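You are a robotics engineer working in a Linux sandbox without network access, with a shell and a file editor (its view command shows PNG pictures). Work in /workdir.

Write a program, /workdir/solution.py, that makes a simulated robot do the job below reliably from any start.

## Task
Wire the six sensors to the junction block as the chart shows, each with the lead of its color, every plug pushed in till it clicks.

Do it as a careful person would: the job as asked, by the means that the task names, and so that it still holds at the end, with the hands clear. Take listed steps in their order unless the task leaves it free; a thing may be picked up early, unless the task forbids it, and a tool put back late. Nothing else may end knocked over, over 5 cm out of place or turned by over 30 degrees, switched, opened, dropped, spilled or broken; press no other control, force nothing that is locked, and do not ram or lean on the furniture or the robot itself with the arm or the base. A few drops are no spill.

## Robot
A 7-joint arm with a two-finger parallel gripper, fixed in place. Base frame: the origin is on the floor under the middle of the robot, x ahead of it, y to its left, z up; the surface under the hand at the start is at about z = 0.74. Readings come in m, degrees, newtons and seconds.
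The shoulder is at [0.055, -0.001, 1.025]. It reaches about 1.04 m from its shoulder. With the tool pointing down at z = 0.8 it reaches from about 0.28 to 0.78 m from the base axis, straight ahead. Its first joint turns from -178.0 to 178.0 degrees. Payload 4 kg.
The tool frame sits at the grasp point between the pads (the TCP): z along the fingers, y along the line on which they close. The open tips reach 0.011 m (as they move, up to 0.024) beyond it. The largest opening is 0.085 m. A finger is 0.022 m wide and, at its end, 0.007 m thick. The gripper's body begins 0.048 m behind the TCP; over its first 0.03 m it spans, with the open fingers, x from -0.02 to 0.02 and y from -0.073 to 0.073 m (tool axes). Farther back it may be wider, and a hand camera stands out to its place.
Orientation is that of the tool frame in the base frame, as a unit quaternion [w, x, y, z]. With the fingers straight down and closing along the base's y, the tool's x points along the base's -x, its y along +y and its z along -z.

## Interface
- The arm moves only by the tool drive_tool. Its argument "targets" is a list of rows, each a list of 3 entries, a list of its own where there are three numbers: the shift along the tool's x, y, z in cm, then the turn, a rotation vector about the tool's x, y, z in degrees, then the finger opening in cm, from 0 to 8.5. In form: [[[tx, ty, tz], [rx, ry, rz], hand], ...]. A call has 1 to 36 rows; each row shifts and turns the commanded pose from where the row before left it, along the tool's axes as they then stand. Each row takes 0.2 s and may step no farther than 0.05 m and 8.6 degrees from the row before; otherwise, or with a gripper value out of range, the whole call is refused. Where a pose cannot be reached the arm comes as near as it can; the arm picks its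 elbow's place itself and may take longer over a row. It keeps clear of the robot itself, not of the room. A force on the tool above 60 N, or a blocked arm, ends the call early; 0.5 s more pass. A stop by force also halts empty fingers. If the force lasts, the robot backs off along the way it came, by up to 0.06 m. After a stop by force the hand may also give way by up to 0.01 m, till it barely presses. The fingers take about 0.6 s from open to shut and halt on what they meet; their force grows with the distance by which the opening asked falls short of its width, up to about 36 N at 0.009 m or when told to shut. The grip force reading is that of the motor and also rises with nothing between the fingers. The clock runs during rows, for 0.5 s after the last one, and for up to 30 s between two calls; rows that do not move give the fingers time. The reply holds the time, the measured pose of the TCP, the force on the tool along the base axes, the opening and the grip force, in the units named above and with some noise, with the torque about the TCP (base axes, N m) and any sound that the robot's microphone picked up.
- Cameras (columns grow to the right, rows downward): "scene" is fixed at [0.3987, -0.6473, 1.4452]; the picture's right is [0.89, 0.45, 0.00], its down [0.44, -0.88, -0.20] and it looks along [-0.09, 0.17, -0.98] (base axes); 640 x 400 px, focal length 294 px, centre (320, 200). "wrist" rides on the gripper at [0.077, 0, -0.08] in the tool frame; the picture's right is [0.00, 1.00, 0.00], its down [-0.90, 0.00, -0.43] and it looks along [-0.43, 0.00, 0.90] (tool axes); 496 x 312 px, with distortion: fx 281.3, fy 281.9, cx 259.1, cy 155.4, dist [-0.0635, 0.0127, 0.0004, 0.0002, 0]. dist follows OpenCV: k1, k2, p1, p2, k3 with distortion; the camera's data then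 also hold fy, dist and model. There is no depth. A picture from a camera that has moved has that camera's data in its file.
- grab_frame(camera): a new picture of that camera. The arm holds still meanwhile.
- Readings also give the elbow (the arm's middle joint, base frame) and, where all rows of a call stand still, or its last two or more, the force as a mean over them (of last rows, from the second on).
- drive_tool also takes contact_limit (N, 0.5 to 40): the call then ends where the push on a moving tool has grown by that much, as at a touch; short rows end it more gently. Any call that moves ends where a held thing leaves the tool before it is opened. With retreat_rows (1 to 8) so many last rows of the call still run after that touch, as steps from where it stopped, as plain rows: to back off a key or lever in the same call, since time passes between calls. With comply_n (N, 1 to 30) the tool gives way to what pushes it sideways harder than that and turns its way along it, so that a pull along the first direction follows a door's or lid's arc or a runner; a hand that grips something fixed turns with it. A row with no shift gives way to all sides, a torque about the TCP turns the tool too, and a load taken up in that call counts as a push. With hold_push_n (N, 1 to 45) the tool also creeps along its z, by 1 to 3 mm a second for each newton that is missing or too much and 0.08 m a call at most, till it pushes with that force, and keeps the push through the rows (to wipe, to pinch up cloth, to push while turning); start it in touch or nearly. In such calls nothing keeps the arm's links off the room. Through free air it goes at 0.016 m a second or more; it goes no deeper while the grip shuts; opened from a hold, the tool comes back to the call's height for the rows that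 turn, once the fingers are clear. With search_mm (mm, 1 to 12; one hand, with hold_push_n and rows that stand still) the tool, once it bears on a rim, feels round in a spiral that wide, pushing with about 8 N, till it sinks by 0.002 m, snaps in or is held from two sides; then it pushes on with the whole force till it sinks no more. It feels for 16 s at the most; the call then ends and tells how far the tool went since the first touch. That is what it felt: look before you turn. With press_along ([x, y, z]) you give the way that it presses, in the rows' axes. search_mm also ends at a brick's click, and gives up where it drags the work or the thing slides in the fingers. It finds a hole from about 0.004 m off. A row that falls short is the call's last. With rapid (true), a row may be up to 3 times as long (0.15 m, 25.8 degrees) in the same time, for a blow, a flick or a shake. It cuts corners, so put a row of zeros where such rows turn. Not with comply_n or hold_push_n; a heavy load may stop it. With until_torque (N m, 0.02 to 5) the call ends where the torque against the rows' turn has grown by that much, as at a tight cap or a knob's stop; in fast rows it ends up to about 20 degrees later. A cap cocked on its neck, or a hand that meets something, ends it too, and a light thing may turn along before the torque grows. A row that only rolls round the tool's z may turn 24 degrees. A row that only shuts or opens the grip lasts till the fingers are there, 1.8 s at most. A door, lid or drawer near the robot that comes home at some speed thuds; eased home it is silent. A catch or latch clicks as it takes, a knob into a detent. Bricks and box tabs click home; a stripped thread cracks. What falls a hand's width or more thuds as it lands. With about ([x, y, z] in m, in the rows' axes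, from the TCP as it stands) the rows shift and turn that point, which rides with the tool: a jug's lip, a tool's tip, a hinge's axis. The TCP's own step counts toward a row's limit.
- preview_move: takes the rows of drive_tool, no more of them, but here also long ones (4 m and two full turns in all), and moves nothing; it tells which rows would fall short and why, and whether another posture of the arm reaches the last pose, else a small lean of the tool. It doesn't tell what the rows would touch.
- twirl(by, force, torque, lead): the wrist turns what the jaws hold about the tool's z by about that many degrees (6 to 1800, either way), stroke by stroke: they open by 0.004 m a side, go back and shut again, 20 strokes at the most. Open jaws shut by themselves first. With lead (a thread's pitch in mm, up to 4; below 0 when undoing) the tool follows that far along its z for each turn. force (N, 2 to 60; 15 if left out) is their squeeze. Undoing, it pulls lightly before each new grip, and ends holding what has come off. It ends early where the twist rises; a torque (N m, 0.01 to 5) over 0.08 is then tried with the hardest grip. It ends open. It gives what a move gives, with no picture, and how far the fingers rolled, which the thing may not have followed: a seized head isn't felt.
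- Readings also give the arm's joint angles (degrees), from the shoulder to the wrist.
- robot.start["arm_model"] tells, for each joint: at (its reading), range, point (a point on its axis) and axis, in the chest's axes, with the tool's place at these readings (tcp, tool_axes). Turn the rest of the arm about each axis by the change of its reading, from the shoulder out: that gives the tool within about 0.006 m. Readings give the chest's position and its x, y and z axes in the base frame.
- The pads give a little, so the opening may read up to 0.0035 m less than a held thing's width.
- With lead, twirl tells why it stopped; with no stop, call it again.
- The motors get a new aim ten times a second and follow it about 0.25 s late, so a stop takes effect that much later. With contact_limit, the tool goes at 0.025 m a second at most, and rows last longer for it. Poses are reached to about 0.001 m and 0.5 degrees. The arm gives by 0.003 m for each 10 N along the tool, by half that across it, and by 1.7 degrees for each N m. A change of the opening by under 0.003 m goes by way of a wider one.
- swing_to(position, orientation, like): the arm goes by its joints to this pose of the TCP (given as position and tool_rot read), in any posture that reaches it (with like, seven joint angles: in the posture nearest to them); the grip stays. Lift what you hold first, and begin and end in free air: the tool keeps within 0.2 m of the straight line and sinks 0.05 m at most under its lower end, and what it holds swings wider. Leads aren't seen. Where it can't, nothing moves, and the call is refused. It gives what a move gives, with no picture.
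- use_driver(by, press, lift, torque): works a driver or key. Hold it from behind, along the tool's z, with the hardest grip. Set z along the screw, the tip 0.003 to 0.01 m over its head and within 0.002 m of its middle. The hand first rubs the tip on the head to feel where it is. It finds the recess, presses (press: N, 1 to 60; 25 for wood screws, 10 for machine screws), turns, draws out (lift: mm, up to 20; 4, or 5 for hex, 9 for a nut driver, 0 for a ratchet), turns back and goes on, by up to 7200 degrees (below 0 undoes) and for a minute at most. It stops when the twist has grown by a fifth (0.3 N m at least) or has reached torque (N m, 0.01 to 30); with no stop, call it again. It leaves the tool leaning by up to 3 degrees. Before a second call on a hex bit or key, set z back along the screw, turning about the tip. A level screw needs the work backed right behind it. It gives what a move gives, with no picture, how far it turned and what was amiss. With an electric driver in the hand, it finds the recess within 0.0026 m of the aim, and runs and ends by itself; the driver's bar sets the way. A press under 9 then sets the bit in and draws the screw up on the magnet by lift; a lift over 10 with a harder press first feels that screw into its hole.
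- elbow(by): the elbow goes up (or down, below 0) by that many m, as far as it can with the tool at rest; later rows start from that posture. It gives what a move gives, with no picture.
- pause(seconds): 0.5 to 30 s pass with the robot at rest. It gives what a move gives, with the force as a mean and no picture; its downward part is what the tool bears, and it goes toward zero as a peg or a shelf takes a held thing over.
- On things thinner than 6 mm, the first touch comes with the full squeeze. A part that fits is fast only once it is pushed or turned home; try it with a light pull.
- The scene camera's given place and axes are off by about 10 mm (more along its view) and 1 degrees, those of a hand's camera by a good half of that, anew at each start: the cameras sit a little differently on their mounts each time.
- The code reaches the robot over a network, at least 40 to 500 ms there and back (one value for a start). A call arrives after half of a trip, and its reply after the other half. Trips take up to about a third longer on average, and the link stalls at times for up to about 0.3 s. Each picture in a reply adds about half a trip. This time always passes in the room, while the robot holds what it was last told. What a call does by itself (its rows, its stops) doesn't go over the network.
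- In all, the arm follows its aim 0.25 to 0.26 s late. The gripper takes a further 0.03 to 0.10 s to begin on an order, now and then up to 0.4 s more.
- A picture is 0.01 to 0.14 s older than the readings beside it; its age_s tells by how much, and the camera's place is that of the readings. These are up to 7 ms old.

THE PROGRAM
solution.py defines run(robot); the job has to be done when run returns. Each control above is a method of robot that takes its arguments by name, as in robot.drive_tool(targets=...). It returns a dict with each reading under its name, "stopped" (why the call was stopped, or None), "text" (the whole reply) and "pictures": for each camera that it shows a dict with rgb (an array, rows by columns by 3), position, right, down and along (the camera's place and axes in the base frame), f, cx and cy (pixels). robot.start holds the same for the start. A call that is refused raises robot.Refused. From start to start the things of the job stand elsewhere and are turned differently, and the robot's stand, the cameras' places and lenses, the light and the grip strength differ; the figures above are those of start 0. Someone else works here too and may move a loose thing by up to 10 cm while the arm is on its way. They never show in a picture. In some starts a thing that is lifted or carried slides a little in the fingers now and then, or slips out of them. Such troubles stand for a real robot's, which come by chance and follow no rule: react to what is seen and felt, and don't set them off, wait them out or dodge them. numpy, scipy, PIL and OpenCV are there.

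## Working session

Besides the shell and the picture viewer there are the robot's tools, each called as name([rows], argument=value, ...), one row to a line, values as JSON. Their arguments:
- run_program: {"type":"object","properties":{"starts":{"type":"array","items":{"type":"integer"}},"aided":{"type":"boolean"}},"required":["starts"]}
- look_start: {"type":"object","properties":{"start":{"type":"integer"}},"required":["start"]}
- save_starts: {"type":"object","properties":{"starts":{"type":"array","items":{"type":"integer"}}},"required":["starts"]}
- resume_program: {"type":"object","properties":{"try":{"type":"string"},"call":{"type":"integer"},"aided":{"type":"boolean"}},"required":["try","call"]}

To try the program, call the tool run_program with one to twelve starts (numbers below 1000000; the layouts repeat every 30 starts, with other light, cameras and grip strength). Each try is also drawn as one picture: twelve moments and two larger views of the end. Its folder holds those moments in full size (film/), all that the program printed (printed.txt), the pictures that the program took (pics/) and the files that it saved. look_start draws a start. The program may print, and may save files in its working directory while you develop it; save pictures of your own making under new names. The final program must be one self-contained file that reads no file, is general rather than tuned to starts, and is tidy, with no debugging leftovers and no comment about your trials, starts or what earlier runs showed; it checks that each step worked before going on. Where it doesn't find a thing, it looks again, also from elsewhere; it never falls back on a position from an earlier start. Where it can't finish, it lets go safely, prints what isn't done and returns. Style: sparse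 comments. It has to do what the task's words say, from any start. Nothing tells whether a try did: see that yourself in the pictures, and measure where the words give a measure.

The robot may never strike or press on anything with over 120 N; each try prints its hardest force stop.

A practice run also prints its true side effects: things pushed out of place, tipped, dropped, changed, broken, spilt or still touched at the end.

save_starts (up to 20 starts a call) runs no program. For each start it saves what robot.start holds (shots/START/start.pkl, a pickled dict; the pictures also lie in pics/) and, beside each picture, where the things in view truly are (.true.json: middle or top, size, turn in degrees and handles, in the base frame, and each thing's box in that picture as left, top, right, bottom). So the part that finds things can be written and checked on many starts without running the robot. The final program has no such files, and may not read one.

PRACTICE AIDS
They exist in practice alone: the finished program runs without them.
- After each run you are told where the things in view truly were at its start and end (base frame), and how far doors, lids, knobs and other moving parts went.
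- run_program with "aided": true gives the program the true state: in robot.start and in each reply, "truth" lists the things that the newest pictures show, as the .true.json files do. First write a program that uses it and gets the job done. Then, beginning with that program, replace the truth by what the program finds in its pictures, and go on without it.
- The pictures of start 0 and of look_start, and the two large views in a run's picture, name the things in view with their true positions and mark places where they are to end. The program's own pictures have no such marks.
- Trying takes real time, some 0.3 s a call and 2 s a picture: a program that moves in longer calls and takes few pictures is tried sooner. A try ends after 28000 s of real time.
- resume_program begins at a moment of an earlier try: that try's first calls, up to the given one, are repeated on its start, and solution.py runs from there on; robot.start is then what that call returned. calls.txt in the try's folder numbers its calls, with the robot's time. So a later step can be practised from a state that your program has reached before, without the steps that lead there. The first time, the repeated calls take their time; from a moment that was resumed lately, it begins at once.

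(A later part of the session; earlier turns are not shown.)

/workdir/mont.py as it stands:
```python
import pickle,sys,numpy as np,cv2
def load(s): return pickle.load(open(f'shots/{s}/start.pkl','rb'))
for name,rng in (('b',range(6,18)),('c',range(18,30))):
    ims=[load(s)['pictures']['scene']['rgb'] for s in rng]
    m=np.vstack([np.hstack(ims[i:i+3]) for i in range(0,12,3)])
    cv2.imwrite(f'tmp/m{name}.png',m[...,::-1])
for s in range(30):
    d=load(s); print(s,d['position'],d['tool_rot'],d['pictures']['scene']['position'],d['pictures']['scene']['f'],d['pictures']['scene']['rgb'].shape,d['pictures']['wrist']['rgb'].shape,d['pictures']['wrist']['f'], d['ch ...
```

```bash
cd /workdir; cat dev/p1_base.py dev/p2_view.py
```

```text
"""Wires six sensors to a junction block as the chart behind them shows."""
from itertools import combinations, product

import cv2
import numpy as np
from scipy import ndimage
from scipy.optimize import least_squares, linear_sum_assignment, minimize
from scipy.spatial import ConvexHull, cKDTree
from scipy.spatial.transform import Rotation

UP = np.array([0.0, 0.0, 1.0])
rad = np.radians


class Trouble(Exception):
    """A step that did not work."""


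# ---------------------------------------------------------------- geometry

def unit(v):
    v = np.asarray(v, float)
    return v / np.linalg.norm(v)


def heading(yaw):
    return np.array([np.cos(yaw), np.sin(yaw), 0.0])


def bearing(v):
    return float(np.arctan2(v[1], v[0]))


def wrap(angle):
    return (angle + np.pi) % (2 * np.pi) - np.pi


def turn(rotvec):
    return cv2.Rodrigues(np.asarray(rotvec, float))[0]


def rotvec(matrix):
    return Rotation.from_matrix(matrix).as_rotvec()


def tool_axes(yaw, tilt=0.0):
    """Fingers down and leaning by tilt toward yaw, the camera on that side."""
    z = np.sin(tilt) * heading(yaw) - np.cos(tilt) * UP
    x = np.cos(tilt) * heading(yaw) + np.sin(tilt) * UP
    return np.column_stack([x, np.cross(z, x), z])


def box(origin, across, along, xs, ys, zs):
    return np.array([origin + x * across + y * along + z * UP for x, y, z in product(xs, ys, zs)])


class Solid:
    """A convex thing to keep clear of; `looks` names the tints it may be mistaken for."""

    def __init__(self, corners, looks=()):
        self.corners, self.looks = corners, looks
        self.planes = ConvexHull(corners).equations

    def distance(self, points):
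        return (points @ self.planes[:, :3].T + self.planes[:, 3]).max(-1)


def climb(score, steps):
    """The offsets from zero at which score is highest, and its value there."""
    steps = np.array(steps, float)
    x = np.zeros(len(steps))
    for size in (1.0, 0.4):
        simplex = x + size * np.vstack([np.zeros(len(x)), np.eye(len(x))])
        result = minimize(lambda y: -score(y * steps), x, method="Nelder-Mead",
                          options=dict(initial_simplex=simplex, xatol=0.04, fatol=np.inf, maxfev=60 * len(x)))
        x = result.x
    return x * steps, -result.fun


# --------------------------------------------------------------------- arm

FINGER_TIP = 0.0243   # beyond the TCP, when nearly shut


def finger(opening, side):
    """Four corners at each of five cross-sections of a finger, from its tip back, in tool axes."""
    gap, back = opening / 2, 0.0133 * (opening / 0.085) ** 3
    sections = [(0.011, gap, gap + 0.0075, FINGER_TIP - back), (0.012, gap, gap + 0.013, 0.013 - back),
                (0.014, gap, gap + 0.016, -0.005 - back), (0.02, gap - 0.005, gap + 0.033, -0.027 - back),
                (0.02, 0.0, 0.066 + 0.15 * gap, -0.068 - back)]
    return np.array([[(a * x, side * y, z) for a in (-1, 1) for y in (inner, outer)] for x, inner, outer, z in sections])


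def hand_balls(opening):
    """Middles (tool axes) and radii of balls that cover the fingers, the cameras and the wrist."""
    ends = np.array([finger(opening, side) for side in (-1, 1)])
    fingers = np.concatenate([(ends[:, :-1] * s + ends[:, 1:] * (1 - s)).reshape(-1, 3) for s in (0, 0.33, 0.67, 1)])
    rest = np.array([(0, 0, -z, 0.043) for z in np.arange(0.1, 0.32, 0.035)]
                    + [(0.05, 0, -0.1, 0.022), (0.085, 0, -0.093, 0.026), (-0.055, 0, -0.13, 0.025),
                       (0.06, -0.03, -0.18, 0.028), (0.06, 0.03, -0.18, 0.028)])
    return np.vstack([fingers, rest[:, :3]]), np.concatenate([np.zeros(len(fingers)), rest[:, 3]])


def cylindrical(p, R):
    """A pose as bearing, radius, height, yaw against the bearing, and lean."""
    side = bearing(p)
    R = turn(-side * UP) @ R
    hinge = np.cross(-UP, R[:, 2])
    lean = hinge * np.arccos(np.clip(-R[2, 2], -1, 1)) / max(np.linalg.norm(hinge), 1e-9)
    return np.array([side, np.hypot(p[0], p[1]), p[2], bearing(turn(-lean) @ R[:, 0]), lean[0], lean[1]])


def route(stops):
    """Poses from stop to stop that go round the robot and keep the last joint off its limit."""
    poses = []
    for start, goal in zip(stops, stops[1:]):
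        a, b = cylindrical(*start), cylindrical(*goal)
        n = int(max(np.linalg.norm(goal[0] - start[0]) / 0.035, np.abs(b - a)[3:].max() / 0.11)) + 1
        for side, r, z, yaw, *lean in np.linspace(a, b, n + 1)[1:]:
            poses.append((r * heading(side) + z * UP, turn(side * UP) @ turn([*lean, 0]) @ tool_axes(yaw)))
    return poses


class Kinematics:
    def __init__(self, start):
        model = start["arm_model"]
        chest = np.array(start["chest position"])
        frame = np.array(start["chest axes"]).T
        self.at = rad(model["at"])
        self.low, self.high = rad(model["range"]).T
        self.points = np.array(model["point"]) @ frame.T + chest
        self.axes = np.array([unit(frame @ a) for a in model["axis"]])
        self.tcp = frame @ model["tcp"] + chest
        self.tool = Rotation.from_matrix(frame @ np.array(model["tool_axes"]).T).as_matrix()

    def forward(self, q):
        R, t = np.eye(3), np.zeros(3)
        points, axes = [], []
        for point, axis, angle in zip(self.points, self.axes, q - self.at):
            points.append(R @ point + t)
            axes.append(R @ axis)
            R = R @ turn(axis * angle)
            t = points[-1] - R @ point
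        p = R @ self.tcp + t
        axes = np.array(axes)
        return p, R @ self.tool, np.hstack([np.cross(axes, p - np.array(points)), axes]).T, points

    def solve(self, p, R, margin=rad(4)):
        """Joint angles with the elbow up that reach the pose, or None."""
        side = bearing(p - 0.3 * R[:, 2])
        q = np.array([side, 0.7, 0.0, 1.5, 0.0, 0.6, wrap(bearing(R[:, 1]) + np.pi / 2 - side)])
        low, high = self.low + margin, self.high - margin
        low[3] = max(low[3], rad(18))
        weights = np.array([1.0, 1.0, 0.3, 1.0, 0.5, 1.0, 1.0])
        for _ in range(60):
            at, axes, J, _ = self.forward(q)
            error = np.concatenate([p - at, 0.3 * rotvec(R @ axes.T)])
            if np.linalg.norm(error) < 5e-4:
                return q
            J[3:] *= 0.3
            free = weights.copy()
            for _ in range(2):
                step = free * (J.T @ np.linalg.solve((J * free) @ J.T + 1e-4 * np.eye(6), error))
                free[((q <= low) & (step < 0)) | ((q >= high) & (step > 0))] = 0
            q = np.clip(q + step * min(1.0, 0.4 / max(np.abs(step).max(), 1e-9)), low, high)
        return None

    def forearm(self, q):
        points = self.forward(q)[3]
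        return np.linspace(points[3], points[5], 8)

    def near(self, p, R):
        """The pose itself or else one in reach that leans outward or lies nearer."""
        outward = heading(bearing(p))
        for lean, nearer in sorted(product(range(0, 61, 15), (0, 0.05, 0.1, 0.15)), key=lambda x: x[0] + 500 * x[1]):
            pose = p - nearer * outward, turn(rad(lean) * np.cross(outward, UP)) @ R
            if self.solve(*pose) is not None:
                return pose
        return p, R


class Arm:
    """Drives the tool to poses in the base frame."""

    def __init__(self, robot):
        self.robot = robot
        self.kinematics = Kinematics(robot.start)
        self.sounds = []
        self.read(robot.start)
        self.opening = min(0.085, self.width)

    def read(self, reply):
        self.reply = reply
        self.position = np.array(reply["position"], float)
        w, x, y, z = reply["tool_rot"]
        self.axes = Rotation.from_quat([x, y, z, w]).as_matrix()
        self.force = np.array(reply.get("mean force", reply["contact_force"]), float)
        self.width = reply["width"]
        if reply.get("heard"):
            self.sounds.append(str(reply["heard"]))
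        return reply

    def drive(self, rows, rest=0, **options):
        """Runs rows of (shift, turn); tells whether all of them ran."""
        rows = [[(100 * np.asarray(shift)).tolist(), np.degrees(spin).tolist(), 100 * self.opening]
                for shift, spin in list(rows) + [(np.zeros(3), np.zeros(3))] * rest]
        for i in range(0, len(rows), 36):
            reply = self.read(self.robot.drive_tool(targets=rows[i:i + 36], **options))
            if reply["stopped"] or "out of reach" in reply["text"]:
                return False
        return True

    def follow(self, poses, step=0.04, swivel=8.0, **options):
        rows, p0, R0 = [], self.position, self.axes
        for p, R in poses:
            spin = rotvec(R0.T @ R)
            n = int(max(np.linalg.norm(p - p0) / step, np.degrees(np.linalg.norm(spin)) / swivel)) + 1
            rows += [((R0 @ turn(spin * i / n)).T @ (p - p0) / n, spin / n) for i in range(n)]
            p0, R0 = p, R
        return self.drive(rows, **options)

    def move(self, p, R=None, **options):
        return self.follow([(p, self.axes if R is None else R)], **options)

    def shift(self, by, step=0.04, **options):
        n = int(np.linalg.norm(by) / step) + 1
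        return self.drive([(self.axes.T @ by / n, np.zeros(3))] * n, **options)

    def miss(self, p, R):
        return np.linalg.norm(p - self.position), np.degrees(np.linalg.norm(rotvec(R @ self.axes.T)))

    def settle(self, p, R, within=0.0005, tries=4):
        """Corrects the pose till the readings agree with it."""
        for _ in range(tries):
            off, askew = self.miss(p, R)
            if off < within and askew < 0.5:
                break
            self.move(p, R if askew > 0.4 else self.axes, step=0.02, rest=1)
        off, askew = self.miss(p, R)
        return off < 0.003 and askew < 2

    def grip(self, opening):
        self.opening = opening
        self.drive([], rest=2)

    def swing(self, p, R):
        q = self.kinematics.solve(p, R)
        if q is None:
            return False
        x, y, z, w = Rotation.from_matrix(R).as_quat().tolist()
        try:
            self.read(self.robot.swing_to(position=p.tolist(), orientation=[w, x, y, z], like=np.degrees(q).tolist()))
        except self.robot.Refused:
            return False
        return self.miss(p, R)[0] < 0.01


# ------------------------------------------------------------------ camera

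CAMERA_IN_TOOL = np.array([0.077, 0.0, -0.08])
CAMERA_LEAN = rad(25.45)
CAMERA_AXES = turn([0, -CAMERA_LEAN, 0]) @ turn([0, 0, np.pi / 2])


class View:
    """A picture of the hand camera with its pose, set right by the mount's error."""

    def __init__(self, picture, tcp, mount, opening):
        self.rgb = np.asarray(picture["rgb"])
        self.opening = opening
        u, _, vt = np.linalg.svd(np.column_stack([picture["right"], picture["down"], picture["along"]]))
        self.given_axes = u @ vt
        self.tcp, self.tool = np.array(tcp, float), self.given_axes @ CAMERA_AXES.T
        self.focal = np.array([picture["f"], picture.get("fy", picture["f"])])
        self.centre = np.array([picture["cx"], picture["cy"]])
        self.dist = np.array(picture.get("dist", np.zeros(5)), float)
        self.correct(mount)

    def correct(self, mount):
        self.position = self.tcp + self.tool @ (CAMERA_IN_TOOL + mount[:3])
        self.axes = self.given_axes @ turn(mount[3:6])

    def project(self, points):
        q = (np.asarray(points) - self.position) @ self.axes
        depth = np.maximum(q[..., 2], 1e-3)
        x, y = np.clip(q[..., 0] / depth, -1.6, 1.6), np.clip(q[..., 1] / depth, -1.6, 1.6)
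        k1, k2, p1, p2, k3 = self.dist
        r2 = x * x + y * y
        gain = 1 + r2 * (k1 + r2 * (k2 + r2 * k3))
        u = x * gain + 2 * p1 * x * y + p2 * (r2 + 2 * x * x)
        v = y * gain + p1 * (r2 + 2 * y * y) + 2 * p2 * x * y
        return np.stack([u, v], -1) * self.focal + self.centre

    def rays(self, pixels):
        K = np.array([[self.focal[0], 0, self.centre[0]], [0, self.focal[1], self.centre[1]], [0, 0, 1]])
        pixels = np.asarray(pixels, float)
        xy = cv2.undistortPoints(pixels.reshape(-1, 1, 2), K, self.dist).reshape(pixels.shape)
        return np.concatenate([xy, np.ones(xy.shape[:-1] + (1,))], -1) @ self.axes.T

    def on_level(self, pixels, z):
        rays = self.rays(pixels)
        return self.position + rays * (z - self.position[2]) / rays[..., 2:]

    def sample(self, image, points, border=0):
        uv = self.project(points).astype(np.float32)
        return cv2.remap(image, uv[..., 0], uv[..., 1], cv2.INTER_LINEAR, borderValue=(border,) * 3)

    def unhidden(self):
        """1 where the picture shows the room and not the fingers."""
        mask = np.ones(self.rgb.shape[:2], np.float32)
        for side, sections in product((-1, 1), (slice(0, 3), slice(2, 5))):
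            self.blank(mask, self.tcp + finger(self.opening, side)[sections].reshape(-1, 3) @ self.tool.T)
        return cv2.erode(mask, np.ones((7, 7)))

    def sort_colours(self, solids=()):
        """Maps each tint, leaving out the fingers and the known things that look like it."""
        unhidden = self.unhidden()
        self.clear = {name: unhidden.copy() for name in (*COLOURS, "black", "table")}
        for solid in solids:
            mask = np.ones_like(unhidden)
            self.blank(mask, solid.corners)
            for name in (*solid.looks, "table"):
                self.clear[name] *= cv2.erode(mask, np.ones((3, 3)))
        maps = tints(self.rgb, table_colour(self.rgb[self.clear["table"] > 0] if self.clear["table"].any() else self.rgb[0]))
        self.maps = {name: image * self.clear[name] for name, image in maps.items()}

    def shows(self, points):
        return self.sample(self.clear["table"], np.reshape(points, (1, -1, 3))).min() > 0.99

    def blank(self, mask, corners):
        """Clears a convex thing's outline in the mask."""
        steps = np.linspace(0, 1, 7)[:, None, None, None]
        points = (corners[:, None] * steps + corners[None] * (1 - steps)).reshape(-1, 3)
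        points = points[(points - self.position) @ self.axes[:, 2] > 0.01]
        if len(points) > 2:
            cv2.fillConvexPoly(mask, cv2.convexHull(np.round(self.project(points)).astype(np.int32)), 0)


def grid(centre, across, along, size, step):
    """Points of a plane: columns go along `across`, rows along `along`."""
    a, b = ((np.arange(2 * n + 1) - n) * step for n in np.round(np.array(size) / step / 2).astype(int))
    return centre + a[None, :, None] * across + b[:, None, None] * along


def pose_to_see(point, yaw, tilt, distance, above=rad(8)):
    """The tool pose that has the point a little above the middle of the picture."""
    R = tool_axes(yaw, tilt)
    lean = CAMERA_LEAN - above
    return point - R @ (CAMERA_IN_TOOL + distance * np.array([-np.sin(lean), 0, np.cos(lean)])), R


def peak(score):
    """Column, row (to a fraction, from the middle) and height of the highest point."""
    i, j = np.unravel_index(np.argmax(score), score.shape)
    place = []
    for line, k in ((score[i], j), (score[:, j], i)):
        shift = 0.0
        if 0 < k < len(line) - 1:
            shift = 0.5 * (line[k + 1] - line[k - 1]) / max(2 * line[k] - line[k - 1] - line[k + 1], 1e-9)
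        place.append(k + shift - (len(line) - 1) / 2)
    return place[0], place[1], float(score[i, j])


def correlate(channels, seen, patterns, mask, least=0.6):
    """Normalised correlation of a pattern with the seen part of a picture, at every place."""
    def total(image, kernel):
        return cv2.filter2D(image.astype(np.float32), -1, kernel.astype(np.float32), borderType=cv2.BORDER_CONSTANT)

    count = np.maximum(total(seen, mask), 1.0)
    both = spread = contrast = 0
    for image, pattern in zip(channels, patterns):
        a, b = total(image * seen, mask), total(seen, pattern * mask)
        both = both + total(image * seen, pattern * mask) - a * b / count
        spread = spread + total(image * image * seen, mask) - a * a / count
        contrast = contrast + total(seen, pattern * pattern * mask) - b * b / count
    score = both / np.sqrt((np.maximum(spread, 0) + 1e-3 * count) * np.maximum(contrast, 1e-3))
    share = count / mask.sum()
    return np.where(share > least, score * share ** 0.25, -1.0)


# ----------------------------------------------------------------- colours

HUES = {"red": (-25, 11, 0.77), "orange": (11, 36, 1.1), "yellow": (36, 75, 1.0),
        "green": (100, 175, 0.58), "blue": (195, 255, 0.84)}   # from, to (degrees), usual chroma
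COLOURS = (*HUES, "white")


def ramp(x, low, high):
    return np.clip((x - low) / (high - low), 0, 1)


def tints(rgb, grey):
    """For each colour, black and bare table, how much each pixel looks like it beside the given grey."""
    image = rgb.astype(np.float32) / grey.astype(np.float32)
    top, bottom = image.max(2), image.min(2)
    hue = (cv2.cvtColor(image / 8, cv2.COLOR_RGB2HSV)[..., 0] + 60) % 360 - 60
    saturation = (top - bottom) / np.maximum(top, 0.5)
    vivid = ramp(saturation, 0.15, 0.4)
    maps = {name: vivid * ramp(top - bottom, 0.15 * chroma, 0.7 * chroma) * ramp(hue, low - 3, low + 3) * ramp(hue, high + 3, high - 3)
            for name, (low, high, chroma) in HUES.items()}
    plain = np.where((vivid > 0.3) | (top < 0.6), 1.0, bottom)
    around = cv2.medianBlur(np.clip(100 * plain, 80, 255).astype(np.uint8), 61) / np.float32(100)
    maps["white"] = ramp(bottom / around, 1.05, 1.35) * (1 - vivid)
    maps["black"] = ramp(top / np.minimum(around, 1), 0.75, 0.25)
    maps["table"] = ramp(saturation, 0.2, 0.1) * ramp(top, 0.4, 0.55) * (1 - maps["white"])
    return maps


def table_colour(pixels):
    """The usual shade among the light and weakly coloured pixels."""
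    pixels = pixels.astype(np.float32)
    top, bottom = pixels.max(1), pixels.min(1)
    plain = pixels[(bottom > 0.62 * top) & (top > 0.5 * np.percentile(top, 75))]
    return np.maximum(np.median(plain if len(plain) else pixels, 0), 1)
```

```bash
cd /workdir; cat dev/p3_rail.py dev/p4_chart.py
```

```text
# -------------------------------------------------------- sensors and block

TABLE_Z = 0.74
LABEL_HEIGHT = 0.072
LABEL_SIZE = (0.024, 0.018)
PITCH = 0.04
SOCKET_FROM_LABEL = (0.016, 0.032)   # in front, below
SENSORS, BLOCK = "S", "X"
RAIL = ((SENSORS, -0.15), (BLOCK, 0.15))


class Row:
    """Six sockets side by side; yaw is the way a plug goes in."""

    def __init__(self, kind, centre, yaw):
        self.kind = kind
        self.set(np.array([*centre, yaw, PITCH, *SOCKET_FROM_LABEL]))

    def set(self, values):
        self.values = values
        self.centre, self.yaw = values[:3], values[3]
        self.inward = heading(self.yaw)
        self.along = np.cross(self.inward, UP)
        self.labels = self.centre + np.outer(np.arange(6) - 2.5, self.along) * values[4]
        self.sockets = self.labels - values[5] * self.inward - values[6] * UP

    def solids(self):
        foot = np.array([*self.sockets.mean(0)[:2], TABLE_Z])
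        if self.kind == SENSORS:
            half, depth, rail, looks = 0.114, 0.053, 0.146, ("yellow", "orange", "red", "white", "black")
        else:
            half, depth, rail, looks = 0.124, 0.046, 0.142, ("white", "black")
        return [Solid(box(foot, self.along, self.inward, (-half, half), (0, depth), (0, LABEL_HEIGHT + 0.001)), looks),
                Solid(box(foot, self.along, self.inward, (-rail, rail), (0.004, 0.046), (0, 0.009)), ("white", "black"))]


def white_and_yellow(rgb):
    image = rgb.astype(np.float32) / 255
    return image.min(2), np.maximum(np.minimum(image[..., 0], image[..., 1]) - image[..., 2], 0)


def top_pattern(rows, step):
    """Whiteness, yellowness and outline of the tops of rows (kind, place along the rail)."""
    fine = 3
    length = 2 * max(abs(place) for _, place in rows) + 0.26
    x, y, _ = np.moveaxis(grid(np.zeros(3), np.eye(3)[0], np.eye(3)[1], (length, 0.08), step), -1, 0)
    white, yellow, mask = np.zeros((3,) + x.shape)
    for dx, dy in (np.mgrid[:fine, :fine].reshape(2, -1).T - (fine - 1) / 2) * step / fine:
        for kind, place in rows:
            along, back = x + dx - place, y + dy
            side = abs(along % PITCH - PITCH / 2)
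            label = (side < LABEL_SIZE[0] / 2) & (abs(back) < LABEL_SIZE[1] / 2) & (abs(along) < 3 * PITCH)
            text = (side < 0.007) & (abs(back) < 0.006)
            if kind == SENSORS:
                top = (side < 0.0135) & (back > -0.016) & (back < 0.035) & (abs(along) < 3 * PITCH)
                yellow += 0.6 * (top & ~label & (np.hypot(side, back - 0.023) > 0.0065))
            else:
                top = (abs(along) < 0.122) & (back > -0.015) & (back < 0.027)
            white += 0.2 * top + label * np.where(text, 0.35, 0.7)
            mask += top
    return (white / fine ** 2, yellow / fine ** 2), (mask > 0.7 * fine ** 2).astype(np.float32)


def match_tops(view, rows, centre, yaws, lifts, size, step):
    """How well the rows fit the picture at best, and the rows in that place."""
    patterns, mask = top_pattern(rows, step)
    channels, unhidden = white_and_yellow(view.rgb), view.unhidden()
    best = (-1.0, None)
    for yaw, lift in product(yaws, lifts):
        inward = heading(yaw)
        along = np.cross(inward, UP)
        points = grid(centre + lift * UP, along, inward, size, step)
        seen = (view.sample(unhidden, points) > 0.99).astype(np.float32)
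        a, b, score = peak(correlate([view.sample(c, points) for c in channels], seen, patterns, mask, 0.7))
        if score > best[0]:
            middle = centre + lift * UP + step * (a * along + b * inward)
            best = (score, [Row(kind, middle + place * along, yaw) for kind, place in rows])
    return best


def rail_in(view):
    centre = view.on_level(view.centre, TABLE_Z + LABEL_HEIGHT)
    yaws = bearing(centre) + rad(np.arange(-51, 52, 3))
    return match_tops(view, RAIL, centre, yaws, (-0.013, 0, 0.013), (1.0, 0.8), 0.004)


def spot(view, centre, across, along, pattern, reach, step=0.0004):
    """The pixel of a flat mark that lies near centre, or None."""
    if not view.sample(view.unhidden(), grid(centre, across, along, (0.028, 0.022), 0.002)).min() > 0.99:
        return None
    x, y, _ = np.moveaxis(grid(np.zeros(3), np.eye(3)[0], np.eye(3)[1], (0.03, 0.026), step), -1, 0)
    shape, mask = pattern(x, y)
    shape = cv2.GaussianBlur(shape.astype(np.float32), (0, 0), 0.0005 / step)
    image = view.sample(white_and_yellow(view.rgb)[0], grid(centre, across, along, np.array([0.03, 0.026]) + 2 * reach, step))
    a, b, score = peak(np.nan_to_num(cv2.matchTemplate(image, shape, cv2.TM_CCOEFF_NORMED, mask=mask.astype(np.float32))))
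    if score < 0.6 or max(abs(a), abs(b)) * step > reach - step:
        return None
    return view.project(centre + step * (a * across + b * along))


def label_pattern(x, y):
    outside = np.maximum(abs(x) - LABEL_SIZE[0] / 2, abs(y) - LABEL_SIZE[1] / 2)
    return np.clip(0.5 - outside / 0.0004, 0, 1), abs(outside) < 0.0016


def ring_pattern(x, y):
    outside = abs(np.hypot(x, y) - 0.0084) - 0.0014
    return np.clip(0.5 - outside / 0.0004, 0, 1), (np.hypot(x, y) > 0.0058) & (np.hypot(x, y) < 0.0122)


def marks_in(view, row, rings, reach):
    """The pixels of a row's labels and socket rings, as (number, is a ring, pixel)."""
    marks = []
    for k in range(6):
        if np.linalg.norm(row.labels[k] - view.position) < 0.42:
            marks.append((k, False, spot(view, row.labels[k], row.along, row.inward, label_pattern, reach)))
        sight = row.sockets[k] - view.position
        if rings and sight @ row.inward > 1.6 * (sight @ sight):
            marks.append((k, True, spot(view, row.sockets[k], row.along, UP, ring_pattern, reach)))
    return [mark for mark in marks if mark[2] is not None]


def survey(views, rough):
    """Both rows and the camera mount's error as the views show them, or None."""
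    rows = [Row(row.kind, [*row.centre[:2], TABLE_Z + LABEL_HEIGHT], row.yaw) for row in rough]
    start = np.concatenate([np.zeros(6)] + [row.values for row in rows])
    leeway = np.array([0.01] * 3 + [0.015] * 3 + [1, 1, 0.002, 1, 0.0002, 0.001, 0.001] * 2)

    def apply(x):
        for view in views:
            view.correct(x[:6])
        for row, values in zip(rows, x[6:].reshape(2, -1)):
            row.set(values)

    def misses(x, marks):
        apply(x)
        seen = [view.project((row.sockets if ring else row.labels)[k]) - uv for view, row, k, ring, uv in marks]
        return np.concatenate(seen + [0.2 * (x - start) / leeway])

    x = start
    for reach in (0.007, 0.005, 0.002):
        apply(x)
        marks = []
        for view, row in product(views, rows):
            near = row
            if x is start:
                yaws, lifts = row.yaw + rad(np.arange(-4, 5, 2)), np.linspace(-0.024, 0.024, 9)
                score, found = match_tops(view, [(row.kind, 0)], row.centre, yaws, lifts, (0.34, 0.2), 0.002)
                if score < 0.65:
                    continue
                near = found[0]
            marks += [(view, row, *mark) for mark in marks_in(view, near, x is not start, reach)]
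        if len(marks) < 16:
            return None
        for loss, scale in (("soft_l1", 2.0), ("cauchy", 0.5)):
            x = least_squares(misses, x, args=(marks,), loss=loss, f_scale=scale, x_scale=0.001).x
    errors = np.hypot(*misses(x, marks)[:2 * len(marks)].reshape(-1, 2).T)
    good = [mark for mark, error in zip(marks, errors) if error < 1.0]
    if np.median(errors) > 0.5 or any(len({id(mark[0]) for mark in good if mark[1] is row}) < 3 for row in rows):
        return None
    return rows, x[:6]


# ------------------------------------------------------------------- chart

CHART_LEAN = rad(30)
CHART_LINES = 0.224 - 0.0337 * np.arange(6)   # up the sheet from its foot


class Chart:
    """The leaning sheet; foot is the middle of its lower edge."""

    def __init__(self, foot, yaw):
        self.foot, self.yaw = np.array([foot[0], foot[1], TABLE_Z + 0.002]), yaw
        self.back = heading(yaw)
        self.across = np.cross(self.back, UP)
        self.up = np.cos(CHART_LEAN) * UP + np.sin(CHART_LEAN) * self.back

    def at(self, across, up):
        return self.foot + np.asarray(across)[..., None] * self.across + np.asarray(up)[..., None] * self.up

    def solid(self):
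        sheet = self.at(*np.array(list(product((-0.213, 0.213), (-0.002, 0.304)))).T)
        rear = box(self.foot, self.across, self.back, (-0.213, 0.213), (0.196,), (-0.002, 0.01))
        return Solid(np.vstack([sheet - 0.002 * self.back, rear]), (*COLOURS, "black"))


def chart_in(view, middle, yaw):
    """The chart behind the rail's middle, found by its coloured bars, or None."""
    coloured = sum(view.maps[name] for name in HUES)
    bar = [(x, 0) for x in (-0.102, -0.09, -0.07, -0.055, 0.055, 0.07, 0.09, 0.102)]
    beside = [(x, y) for x in (-0.09, 0, 0.09) for y in (-0.0168, 0.0168)] + [(-0.114, 0), (0.114, 0)]
    x, y = np.array(bar + beside).T
    weights = np.repeat([1 / len(bar), -1 / len(beside)], [len(bar), len(beside)])

    def scores(image, chart, shifts):
        points = chart.at(x, y + CHART_LINES[:, None]).reshape(1, -1, 3) + shifts.reshape(-1, 1, 3)
        return (view.sample(image, points).reshape(-1, 6, len(x)) @ weights).sum(1) / 5

    inward, soft = heading(yaw), cv2.GaussianBlur(coloured, (0, 0), 1.5)
    shifts = grid(0.22 * inward, np.cross(inward, UP), inward, (0.7, 0.4), 0.006).reshape(-1, 3)
    best = (-1.0, None)
    for angle in yaw + rad(np.arange(-45, 46, 3)):
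        values = scores(soft, Chart(middle, angle), shifts)
        if values.max() > best[0]:
            best = (values.max(), Chart(middle + shifts[values.argmax()], angle))

    def moved(by):
        return Chart(best[1].foot[:2] + by[:2], best[1].yaw + by[2])

    by, score = climb(lambda by: scores(soft, moved(by), np.zeros(3))[0], (0.004, 0.004, 0.02))
    return moved(by) if score > 0.55 else None


def figure_patterns():
    """The figures 1 to 6, as strokes on a grid of 0.66 mm."""
    def arc(x, y, rx, ry, start, end):
        return cv2.ellipse2Poly((x, y), (rx, ry), 0, start, end, 15).tolist()

    strokes = (
        [[(5, 11), (13, 5), (13, 33)], [(4, 33), (21, 33)]],
        [arc(12, 12, 7, 7, 190, 390) + [(5, 30), (4, 33), (21, 33)]],
        [arc(12, 12, 7, 7, 200, 450), arc(12, 26, 8, 7, -90, 165)],
        [[(17, 34), (17, 5), (3, 27), (22, 27)]],
        [[(20, 5), (6, 5), (5, 19)], arc(12, 24, 8, 9, -135, 155)],
        [arc(12, 24, 8, 9, 0, 360), [(4, 24)] + arc(13, 17, 9, 12, 180, 320)],
    )
    patterns = np.zeros((6, 39, 25), np.float32)
    for pattern, lines in zip(patterns, strokes):
        cv2.polylines(pattern, [np.array(line, np.int32) for line in lines], False, 1, 4)
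    return [cv2.GaussianBlur(pattern, (0, 0), 1.8) for pattern in patterns]


def assign(scores):
    """The best pairing of lines with six choices, or None where it is unclear."""
    lines, choices = linear_sum_assignment(-scores)
    own = scores[lines, choices]
    swaps = own[:, None] + own[None] - scores[:, choices] - scores[:, choices].T
    return choices if own.min() > 0.45 and (swaps + np.eye(6)).min() > 0.1 else None


def read_chart(view, chart):
    """For each colour its sensor and its input, counted from 0, or None."""
    def patch(image, across, up, size):
        return view.sample(image, grid(chart.at(across, up), chart.across, -chart.up, size, 0.00066))

    shades = np.array([[patch(view.maps[name], 0.08, up, (0.04, 0.01)).mean() for name in HUES] for up in CHART_LINES])
    colours = assign(np.column_stack([shades, 1 - shades.sum(1)]))
    ink, patterns = -view.rgb.astype(np.float32).mean(2), figure_patterns()
    numbers = [assign(np.array([[cv2.matchTemplate(patch(ink, across, up, (0.025, 0.034)), pattern, cv2.TM_CCOEFF_NORMED).max()
                                 for pattern in patterns] for up in CHART_LINES])) for across in (-0.137, 0.157)]
    if any(column is None for column in (colours, *numbers)):
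        return None
    return {COLOURS[c]: (int(s), int(x)) for c, s, x in zip(colours, *numbers)}
```

```bash
cd /workdir; cat dev/p5_plug.py dev/p6_bench.py dev/env.py dev/t8.py dev/mont.py
```

```text
# ------------------------------------------------------------------- plugs

PLUG_HALF = 0.0075     # half the side of its square body
PLUG_TIP = 0.035       # from the middle of the body
SEATED = 0.0244        # from the middle of the body to the socket's face
SIDE, TOP, SLEEVE, NOSE = 1, 2, 3, 4


class Plug:
    """centre is the middle of its body, axis points toward its tip."""

    def __init__(self, colour, centre, axis, above=UP):
        self.colour, self.centre, self.axis = colour, np.array(centre, float), unit(axis)
        self.aside = unit(np.cross(above, self.axis))
        self.above = np.cross(self.axis, self.aside)
        self.body = self.nose = self.fit = 0.0   # how plainly it was seen

    def at(self, points):
        return self.centre + np.asarray(points, float) @ np.array([self.axis, self.aside, self.above])

    def moved(self, along=0.0, aside=0.0, above=0.0, yaw=0.0, pitch=0.0):
        axis = self.axis + np.tan(yaw) * self.aside + np.tan(pitch) * self.above
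        return Plug(self.colour, self.at([along, aside, above]), axis, self.above)

    def carried(self, shift, R):
        return Plug(self.colour, shift + R @ self.centre, R @ self.axis, R @ self.above)

    def solid(self):
        corners = list(product((-0.028, SEATED), (-0.0085, 0.0085), (-0.0085, 0.0085)))
        return Solid(self.at(corners), (*COLOURS, "black"))


def plug_parts():
    """Convex parts of a plug, as (kind, corners)."""
    def tube(*rings):
        return np.array([(s, r * np.cos(a), r * np.sin(a)) for s, r in rings for a in np.arange(12) * np.pi / 6])

    edge = PLUG_HALF - 0.0015
    outline = [(y * a, z * b) for y, z in ((PLUG_HALF, edge), (edge, PLUG_HALF)) for a in (-1, 1) for b in (-1, 1)]
    return [(TOP, tube((-0.026, 0.0033), (-0.012, 0.005))),
            (SIDE, np.array([(s, y, z) for s in (-0.012, 0.0122) for y, z in outline])),
            (TOP, np.array(list(product((-0.012, 0.0122), (-0.007, 0.007), (PLUG_HALF,))))),
            (SLEEVE, tube((0.0122, 0.007), (0.025, 0.007))),
            (NOSE, tube((0.025, 0.00425), (PLUG_TIP, 0.00425)))]


PLUG_PARTS = plug_parts()


class Outline:
    """Compares a plug's outline with the piece of a picture around its expected place."""

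    def __init__(self, view, plug, room=0.012):
        self.view = view
        corners = view.project(plug.at(list(product((-0.026 - room, PLUG_TIP + room), *[(-0.008 - room, 0.008 + room)] * 2))))
        pixel = np.linalg.norm(plug.centre - view.position) / view.focal[0]
        self.zoom, self.corner = pixel / 0.0004, corners.min(0)
        size = np.clip((corners.max(0) - self.corner) * self.zoom, 8, 400).astype(int)
        shift = np.array([[1 / self.zoom, 0, self.corner[0]], [0, 1 / self.zoom, self.corner[1]]])

        def cut(image):
            return cv2.warpAffine(image, shift, tuple(size.tolist()), flags=cv2.INTER_LINEAR | cv2.WARP_INVERSE_MAP)

        self.clear, self.clear_black = cut(view.clear[plug.colour]), cut(view.clear["black"])
        self.colour, self.black = cut(view.maps[plug.colour]), cut(view.maps["black"])
        own, strict = self.colour - 0.5 * self.clear, plug.colour != "white"
        self.worth = np.stack([0 * own, own if strict else 0.3 * (own + 0.3 * self.clear), own,
                               0.5 * strict * (0.3 * self.clear - self.colour),
                               1.5 * (self.black - 0.5 * self.clear_black)]).reshape(5, -1)
        self.index = np.arange(self.worth.shape[1])

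    def draw(self, plug):
        labels = np.zeros(self.colour.shape, np.uint8)
        level = (self.view.position - plug.centre) @ plug.axis
        for kind, corners in sorted(PLUG_PARTS, key=lambda part: -abs(np.clip(level, *part[1][[0, -1], 0]) - level)):
            uv = (self.view.project(plug.at(corners)) - self.corner) * self.zoom
            cv2.fillConvexPoly(labels, cv2.convexHull(np.round(16 * uv).astype(np.int32)), kind, shift=4)
        return labels

    def score(self, plug):
        return self.worth[self.draw(plug).ravel(), self.index].sum() / 1500

    def rate(self, plug):
        labels = self.draw(plug)
        plug.body, sleeve, plug.nose = (float(image[labels == kind].sum() / max((labels == kind).sum(), 1)) for image, kind
                                        in ((self.colour, TOP), (self.colour, SLEEVE), (self.black, NOSE)))
        if plug.colour != "white":
            plug.body -= max(0.0, 1.5 * sleeve - 0.3)
        return plug


def fit_plug(plug, views, steps, leeway=None):
    """The plug moved, in the ways that steps names, to where the views show it."""
    outlines = [Outline(view, plug) for view in views]

    def score(x):
        by = dict(zip(steps, x))
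        moved = plug.moved(**by)
        return sum(o.score(moved) for o in outlines) - sum(0.01 * (by[k] / size) ** 2 for k, size in (leeway or {}).items())

    x, value = climb(score, list(steps.values()))
    fitted = outlines[-1].rate(plug.moved(**dict(zip(steps, x))))
    fitted.fit = value
    return fitted


FLAT = dict(along=0.002, aside=0.002, yaw=0.1)


def plugs_in(view, colour, near, size, z=TABLE_Z + PLUG_HALF):
    """The plugs of a colour within a square, taken to lie level at height z; the plainest first."""
    points = grid(np.array([*near[:2], z]), np.eye(3)[0], np.eye(3)[1], (size, size), 0.0015)
    mass = cv2.GaussianBlur(view.sample(view.maps[colour], points + PLUG_HALF * UP), (0, 0), 2.7)
    tops = np.argwhere((mass > 0.58) & (mass == ndimage.maximum_filter(mass, 9)))
    coloured = [(list(product((-9, -3, 3, 9), (-4.5, 0, 4.5), (7.5,))), 1.0), (list(product((-8, 0, 8), (-14, 14), (0,))), -0.5),
                ([(-18, 0, 4)], 0.3), ([(18, -3, 6), (18, 3, 6)], -0.3 * (colour != "white"))]
    black = [(list(product((27, 30), (-1.5, 1.5), (3,))), 0.8), ([(41, 0, 0), (30, -10, 0), (30, 10, 0)], -0.4)]
    guesses = [Plug(colour, along * heading(yaw), heading(yaw))
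               for yaw in rad(np.arange(0, 360, 8)) for along in (-0.008, -0.004, 0, 0.004, 0.008)]
    probes = [(view.maps[name], np.array([guess.at(0.001 * np.array(spots)) for guess in guesses]), weight)
              for name, groups in ((colour, coloured), ("black", black)) for spots, weight in groups]
    rough = []
    for place in points[tuple(tops.T)]:
        scores = sum(weight * view.sample(image, spots + place).mean(1) for image, spots, weight in probes)
        best = guesses[scores.argmax()]
        rough.append((scores.max(), Plug(colour, best.centre + place, best.axis)))
    found = []
    for score, plug in sorted(rough, key=lambda item: -item[0])[:20]:
        ring = plug.at([[(s, t, 0) for s in np.linspace(-0.02, 0.045, 12) for t in (-0.022, -0.015, 0.015, 0.022)]])
        on_table = view.sample(view.maps["table"], ring).sum() > 0.3 * view.sample(view.clear["table"], ring).sum()
        if score > 1.05 and on_table and all(np.linalg.norm(plug.centre - other.centre) > 0.013 for other in found):
            plug = fit_plug(plug, [view], FLAT)
            if plug.body > 0.55 and plug.nose > 0.3 and all(np.linalg.norm(plug.centre - other.centre) > 0.012 for other in found):
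                found.append(plug)
    return found


def locate(first, second, views):
    """The plug that two views show at these places, or None if they can't be the same one."""
    rays = [unit(plug.centre - view.position) for plug, view in zip((first, second), views)]
    heights = TABLE_Z + PLUG_HALF + np.arange(0, 0.09, 0.001)
    a, b = (view.position + np.outer((heights - view.position[2]) / ray[2], ray) for view, ray in zip(views, rays))
    gaps = np.linalg.norm(a - b, axis=1)
    k = np.argmin(gaps + 0.05 * (heights - heights[0]))
    if gaps[k] > 0.005 or first.axis @ second.axis < 0.9:
        return None
    flat = fit_plug(Plug(second.colour, b[0], second.axis * [1, 1, 0]), views, FLAT)
    free = fit_plug(Plug(second.colour, b[k], second.axis), views, dict(FLAT, above=0.002, pitch=0.1),
                    dict(above=0.01, pitch=0.15))
    raised = free.centre[2] - heights[0] > 0.0015 + 0.012 * abs(free.axis[2])
    return free if raised and free.fit > flat.fit + 0.04 else flat


# ------------------------------------------------------------------- bench

class Bench:
    """What is known of the workplace; u goes along the rail to the right, v inward from the sockets."""

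    CELL, SIZE = 0.00125, (1.6, 1.0)

    def __init__(self, rows, chart):
        self.rows, self.chart = {row.kind: row for row in rows}, chart
        self.origin = np.array([*np.mean([row.sockets for row in rows], (0, 1))[:2], TABLE_Z])
        self.along = unit((rows[1].centre - rows[0].centre) * [1, 1, 0])
        self.inward = np.cross(UP, self.along)
        self.yaw = bearing(self.inward)
        self.seated = {}   # (colour, row's kind): plug
        self.loose = []
        self.cells = grid(self.place(0, 0.1, 0.004), self.along, self.inward, self.SIZE, self.CELL)
        self.layers = {name: np.zeros(self.cells.shape[:2], np.float32) for name in (*COLOURS, "table")}
        self.trust = np.zeros(self.cells.shape[:2], np.float32)

    def place(self, u, v, height=0.0):
        return self.origin + u * self.along + v * self.inward + height * UP

    def local(self, points):
        return (points - self.origin) @ np.array([self.along, self.inward, UP]).T

    def fixtures(self):
        return [solid for row in self.rows.values() for solid in row.solids()] + ([self.chart.solid()] if self.chart else [])

    def solids(self):
        return self.fixtures() + [plug.solid() for plug in self.seated.values()]

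    def ends_done(self, colour):
        return [kind for kind in self.rows if (colour, kind) in self.seated]

    def record(self, view, colours, newness):
        """Enters a view from above in the map and in the list of loose plugs."""
        rays = self.cells - view.position
        trust = (newness - 0.9 * rays[..., 2] / np.linalg.norm(rays, axis=2)) * (view.sample(view.clear["table"], self.cells) > 0.99)
        better = trust > self.trust
        self.trust[better] = trust[better]
        for name, layer in self.layers.items():
            layer[better] = view.sample(view.maps[name], self.cells)[better]
        below = view.on_level(view.centre, TABLE_Z)
        found = [plug for colour in colours for plug in plugs_in(view, colour, below, 2.2 * (view.position[2] - TABLE_Z))]
        found = [plug for plug in found if (abs(self.local(plug.centre)[:2] - [0, 0.1]) < np.array(self.SIZE) / 2).all()]
        self.loose = found + [plug for plug in self.loose if not view.shows(plug.at([(-0.025, 0, 0), (0.04, 0, 0)]))
                              and all(np.linalg.norm(plug.centre - other.centre) > 0.012 for other in found)]

    def read(self, image, points):
        cells = (self.local(points)[..., :2] - [0, 0.1] + np.array(self.SIZE) / 2) / self.CELL
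        return ndimage.map_coordinates(image, [cells[..., 1], cells[..., 0]], order=1)

    def pieces(self, colour):
        """The cells of each stretch of a lead that shows on the table."""
        labels, count = ndimage.label(self.layers[colour] > 0.25, np.ones((3, 3)))
        pieces = []
        for k, window in enumerate(ndimage.find_objects(labels), 1):
            cells = np.argwhere(labels[window] == k) + [window[0].start, window[1].start]
            if 30 < len(cells) < 5000:
                ring = np.clip(cells[::4, None] + [(-8, 0), (8, 0), (0, -8), (0, 8)], 0, np.array(labels.shape) - 1)
                if self.layers["table"][ring[..., 0], ring[..., 1]].mean() > 0.2:
                    pieces.append(cells)
        return pieces

    def covered_by(self, colour, others):
        """How often other leads cross over this one."""
        above = ndimage.maximum_filter(sum((self.layers[other] for other in others), 0 * self.trust), 3)
        count = 0
        for a, b in combinations(self.pieces(colour), 2):
            gaps, nearest = cKDTree(a).query(b)
            line = np.linspace(a[nearest[gaps.argmin()]], b[gaps.argmin()], 9)[2:-2]
            count += gaps.min() * self.CELL < 0.035 and ndimage.map_coordinates(above, line.T, order=1).mean() > 0.3
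        return count

    def untidiness(self, colour):
        """For each cell, how little bare table there is round it once this lead is lifted."""
        own = ndimage.maximum_filter(self.layers[colour], 7)
        leads = np.clip(sum(self.layers[other] for other in COLOURS if other != colour), 0, 1)
        void = ndimage.minimum_filter(np.clip(1 - self.layers["table"] - leads - own, 0, 1), 13)
        return cv2.GaussianBlur(leads, (0, 0), 16) + cv2.GaussianBlur(void, (0, 0), 28)


def clearance(poses, balls, solids):
    """For each pose, the least distance from the balls to the solids."""
    points = np.array([p + balls[0] @ R.T for p, R in poses])
    return np.min([(solid.distance(points) - balls[1]).min(1) for solid in solids], 0)


def beside_plug(view, plug, opening):
    """The shares of the fingers' room and of the plug's back that other things take up."""
    rest = np.ones_like(view.clear["table"])
    view.blank(rest, plug.at(list(product((-0.03, 0.036), (-0.009, 0.009), (-0.008, 0.009)))))
    foreign = sum(view.maps[name] for name in COLOURS if name != plug.colour)
    room = plug.at([[(s, side * t, -0.003) for s in np.linspace(-0.013, 0.013, 14) for side in (-1, 1)
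                     for t in np.linspace(0.009, opening / 2 + 0.009, 7)]])
    back = plug.at([[(s, t, PLUG_HALF) for s in np.linspace(-0.011, 0.011, 12) for t in (-0.004, 0, 0.004)]])
    return view.sample((foreign + view.maps[plug.colour]) * rest, room).mean(), view.sample(foreign, back).mean()
import glob,pickle,time,sys
sys.path.insert(0,'/workdir/dev')
from mont import *
for f in sorted(glob.glob('/workdir/dev/p[1-7]_*.py')): exec(compile(open(f).read(),f,'exec'))
RUNS=['013_start22']+[f'014_start{s}' for s in (2,4,7,16,19,25)]
def view(r,mount): return View(r['pictures']['wrist'],r['position'],mount,r['width'])
def world(run):
    L,mount,rv=load(run)[:3]
    rows=[Row('S',[0,0,0],0),Row('X',[0,0,0],0)]; [r.set(v) for r,v in zip(rows,rv)]
    O=(rows[0].sockets.mean(0)+rows[1].sockets.mean(0))/2
    v=view([r for t,r in L if t=='chart'][0],mount); v.sort_colours(); c=chart_in(v,O,rows[0].yaw)
    return L,mount,rows,O,rows[0].solids()+rows[1].solids()+[c.solid()]
def drawplug(im,v,p,col=(255,0,255)):
    for k,c in PLUG_PARTS: cv2.polylines(im,[cv2.convexHull(np.round(v.project(p.at(c))).astype(np.int32))],True,col,1)
from env import *
ims=[]
PAL=dict(red=(255,0,0),orange=(255,140,0),yellow=(255,255,0),green=(0,200,0),blue=(40,90,255),white=(255,255,255),table=(70,70,70))
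def mapimg(B):
    im=np.clip(sum(B.layers[k][...,None]*np.array(c) for k,c in PAL.items()),0,255).astype(np.uint8)
    return im[::-1].copy()
if __name__=='__main__':
  for run in RUNS:
    L,mount,rows,O,solids=world(run); B=Bench(rows,None); t=time.time()
    for tag,r in L:
        if tag=='side': v=view(r,mount); v.sort_colours(solids); B.record(v,COLOURS,1)
    print(run,{c:(len([p for p in B.loose if p.colour==c]),len(B.pieces(c)),int(B.covered_by(c,[o for o in COLOURS if o!=c]))) for c in COLOURS},round(time.time()-t,1))
    ims.append(cv2.resize(mapimg(B)[130:690,60:-60],None,fx=0.62,fy=0.62,interpolation=cv2.INTER_AREA))
  montage(ims[:6],2)
import pickle,sys,numpy as np,cv2
def load(run): return pickle.load(open(f'runs/{run}/log.pkl','rb'))
def montage(ims,cols=3,out='tmp/a.png'):
    h=max(i.shape[0] for i in ims); w=max(i.shape[1] for i in ims)
    ims=[np.pad(i,((0,h-i.shape[0]),(0,w-i.shape[1]),(0,0))) for i in ims]
    while len(ims)%cols: ims.append(ims[0]*0)
    cv2.imwrite(out,np.vstack([np.hstack(ims[i:i+cols]) for i in range(0,len(ims),cols)])[...,::-1])
if __name__=='__main__':
    L=load(sys.argv[1])[0]; ims=[]
    for i,(tag,r) in enumerate(L):
        im=r['pictures']['wrist']['rgb'].copy(); cv2.putText(im,f'{i} {tag}',(5,20),0,0.6,(255,0,255),2); ims.append(im)
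    if len(sys.argv)>2: ims=[ims[int(i)] for i in sys.argv[2:]]
    montage(ims)
```

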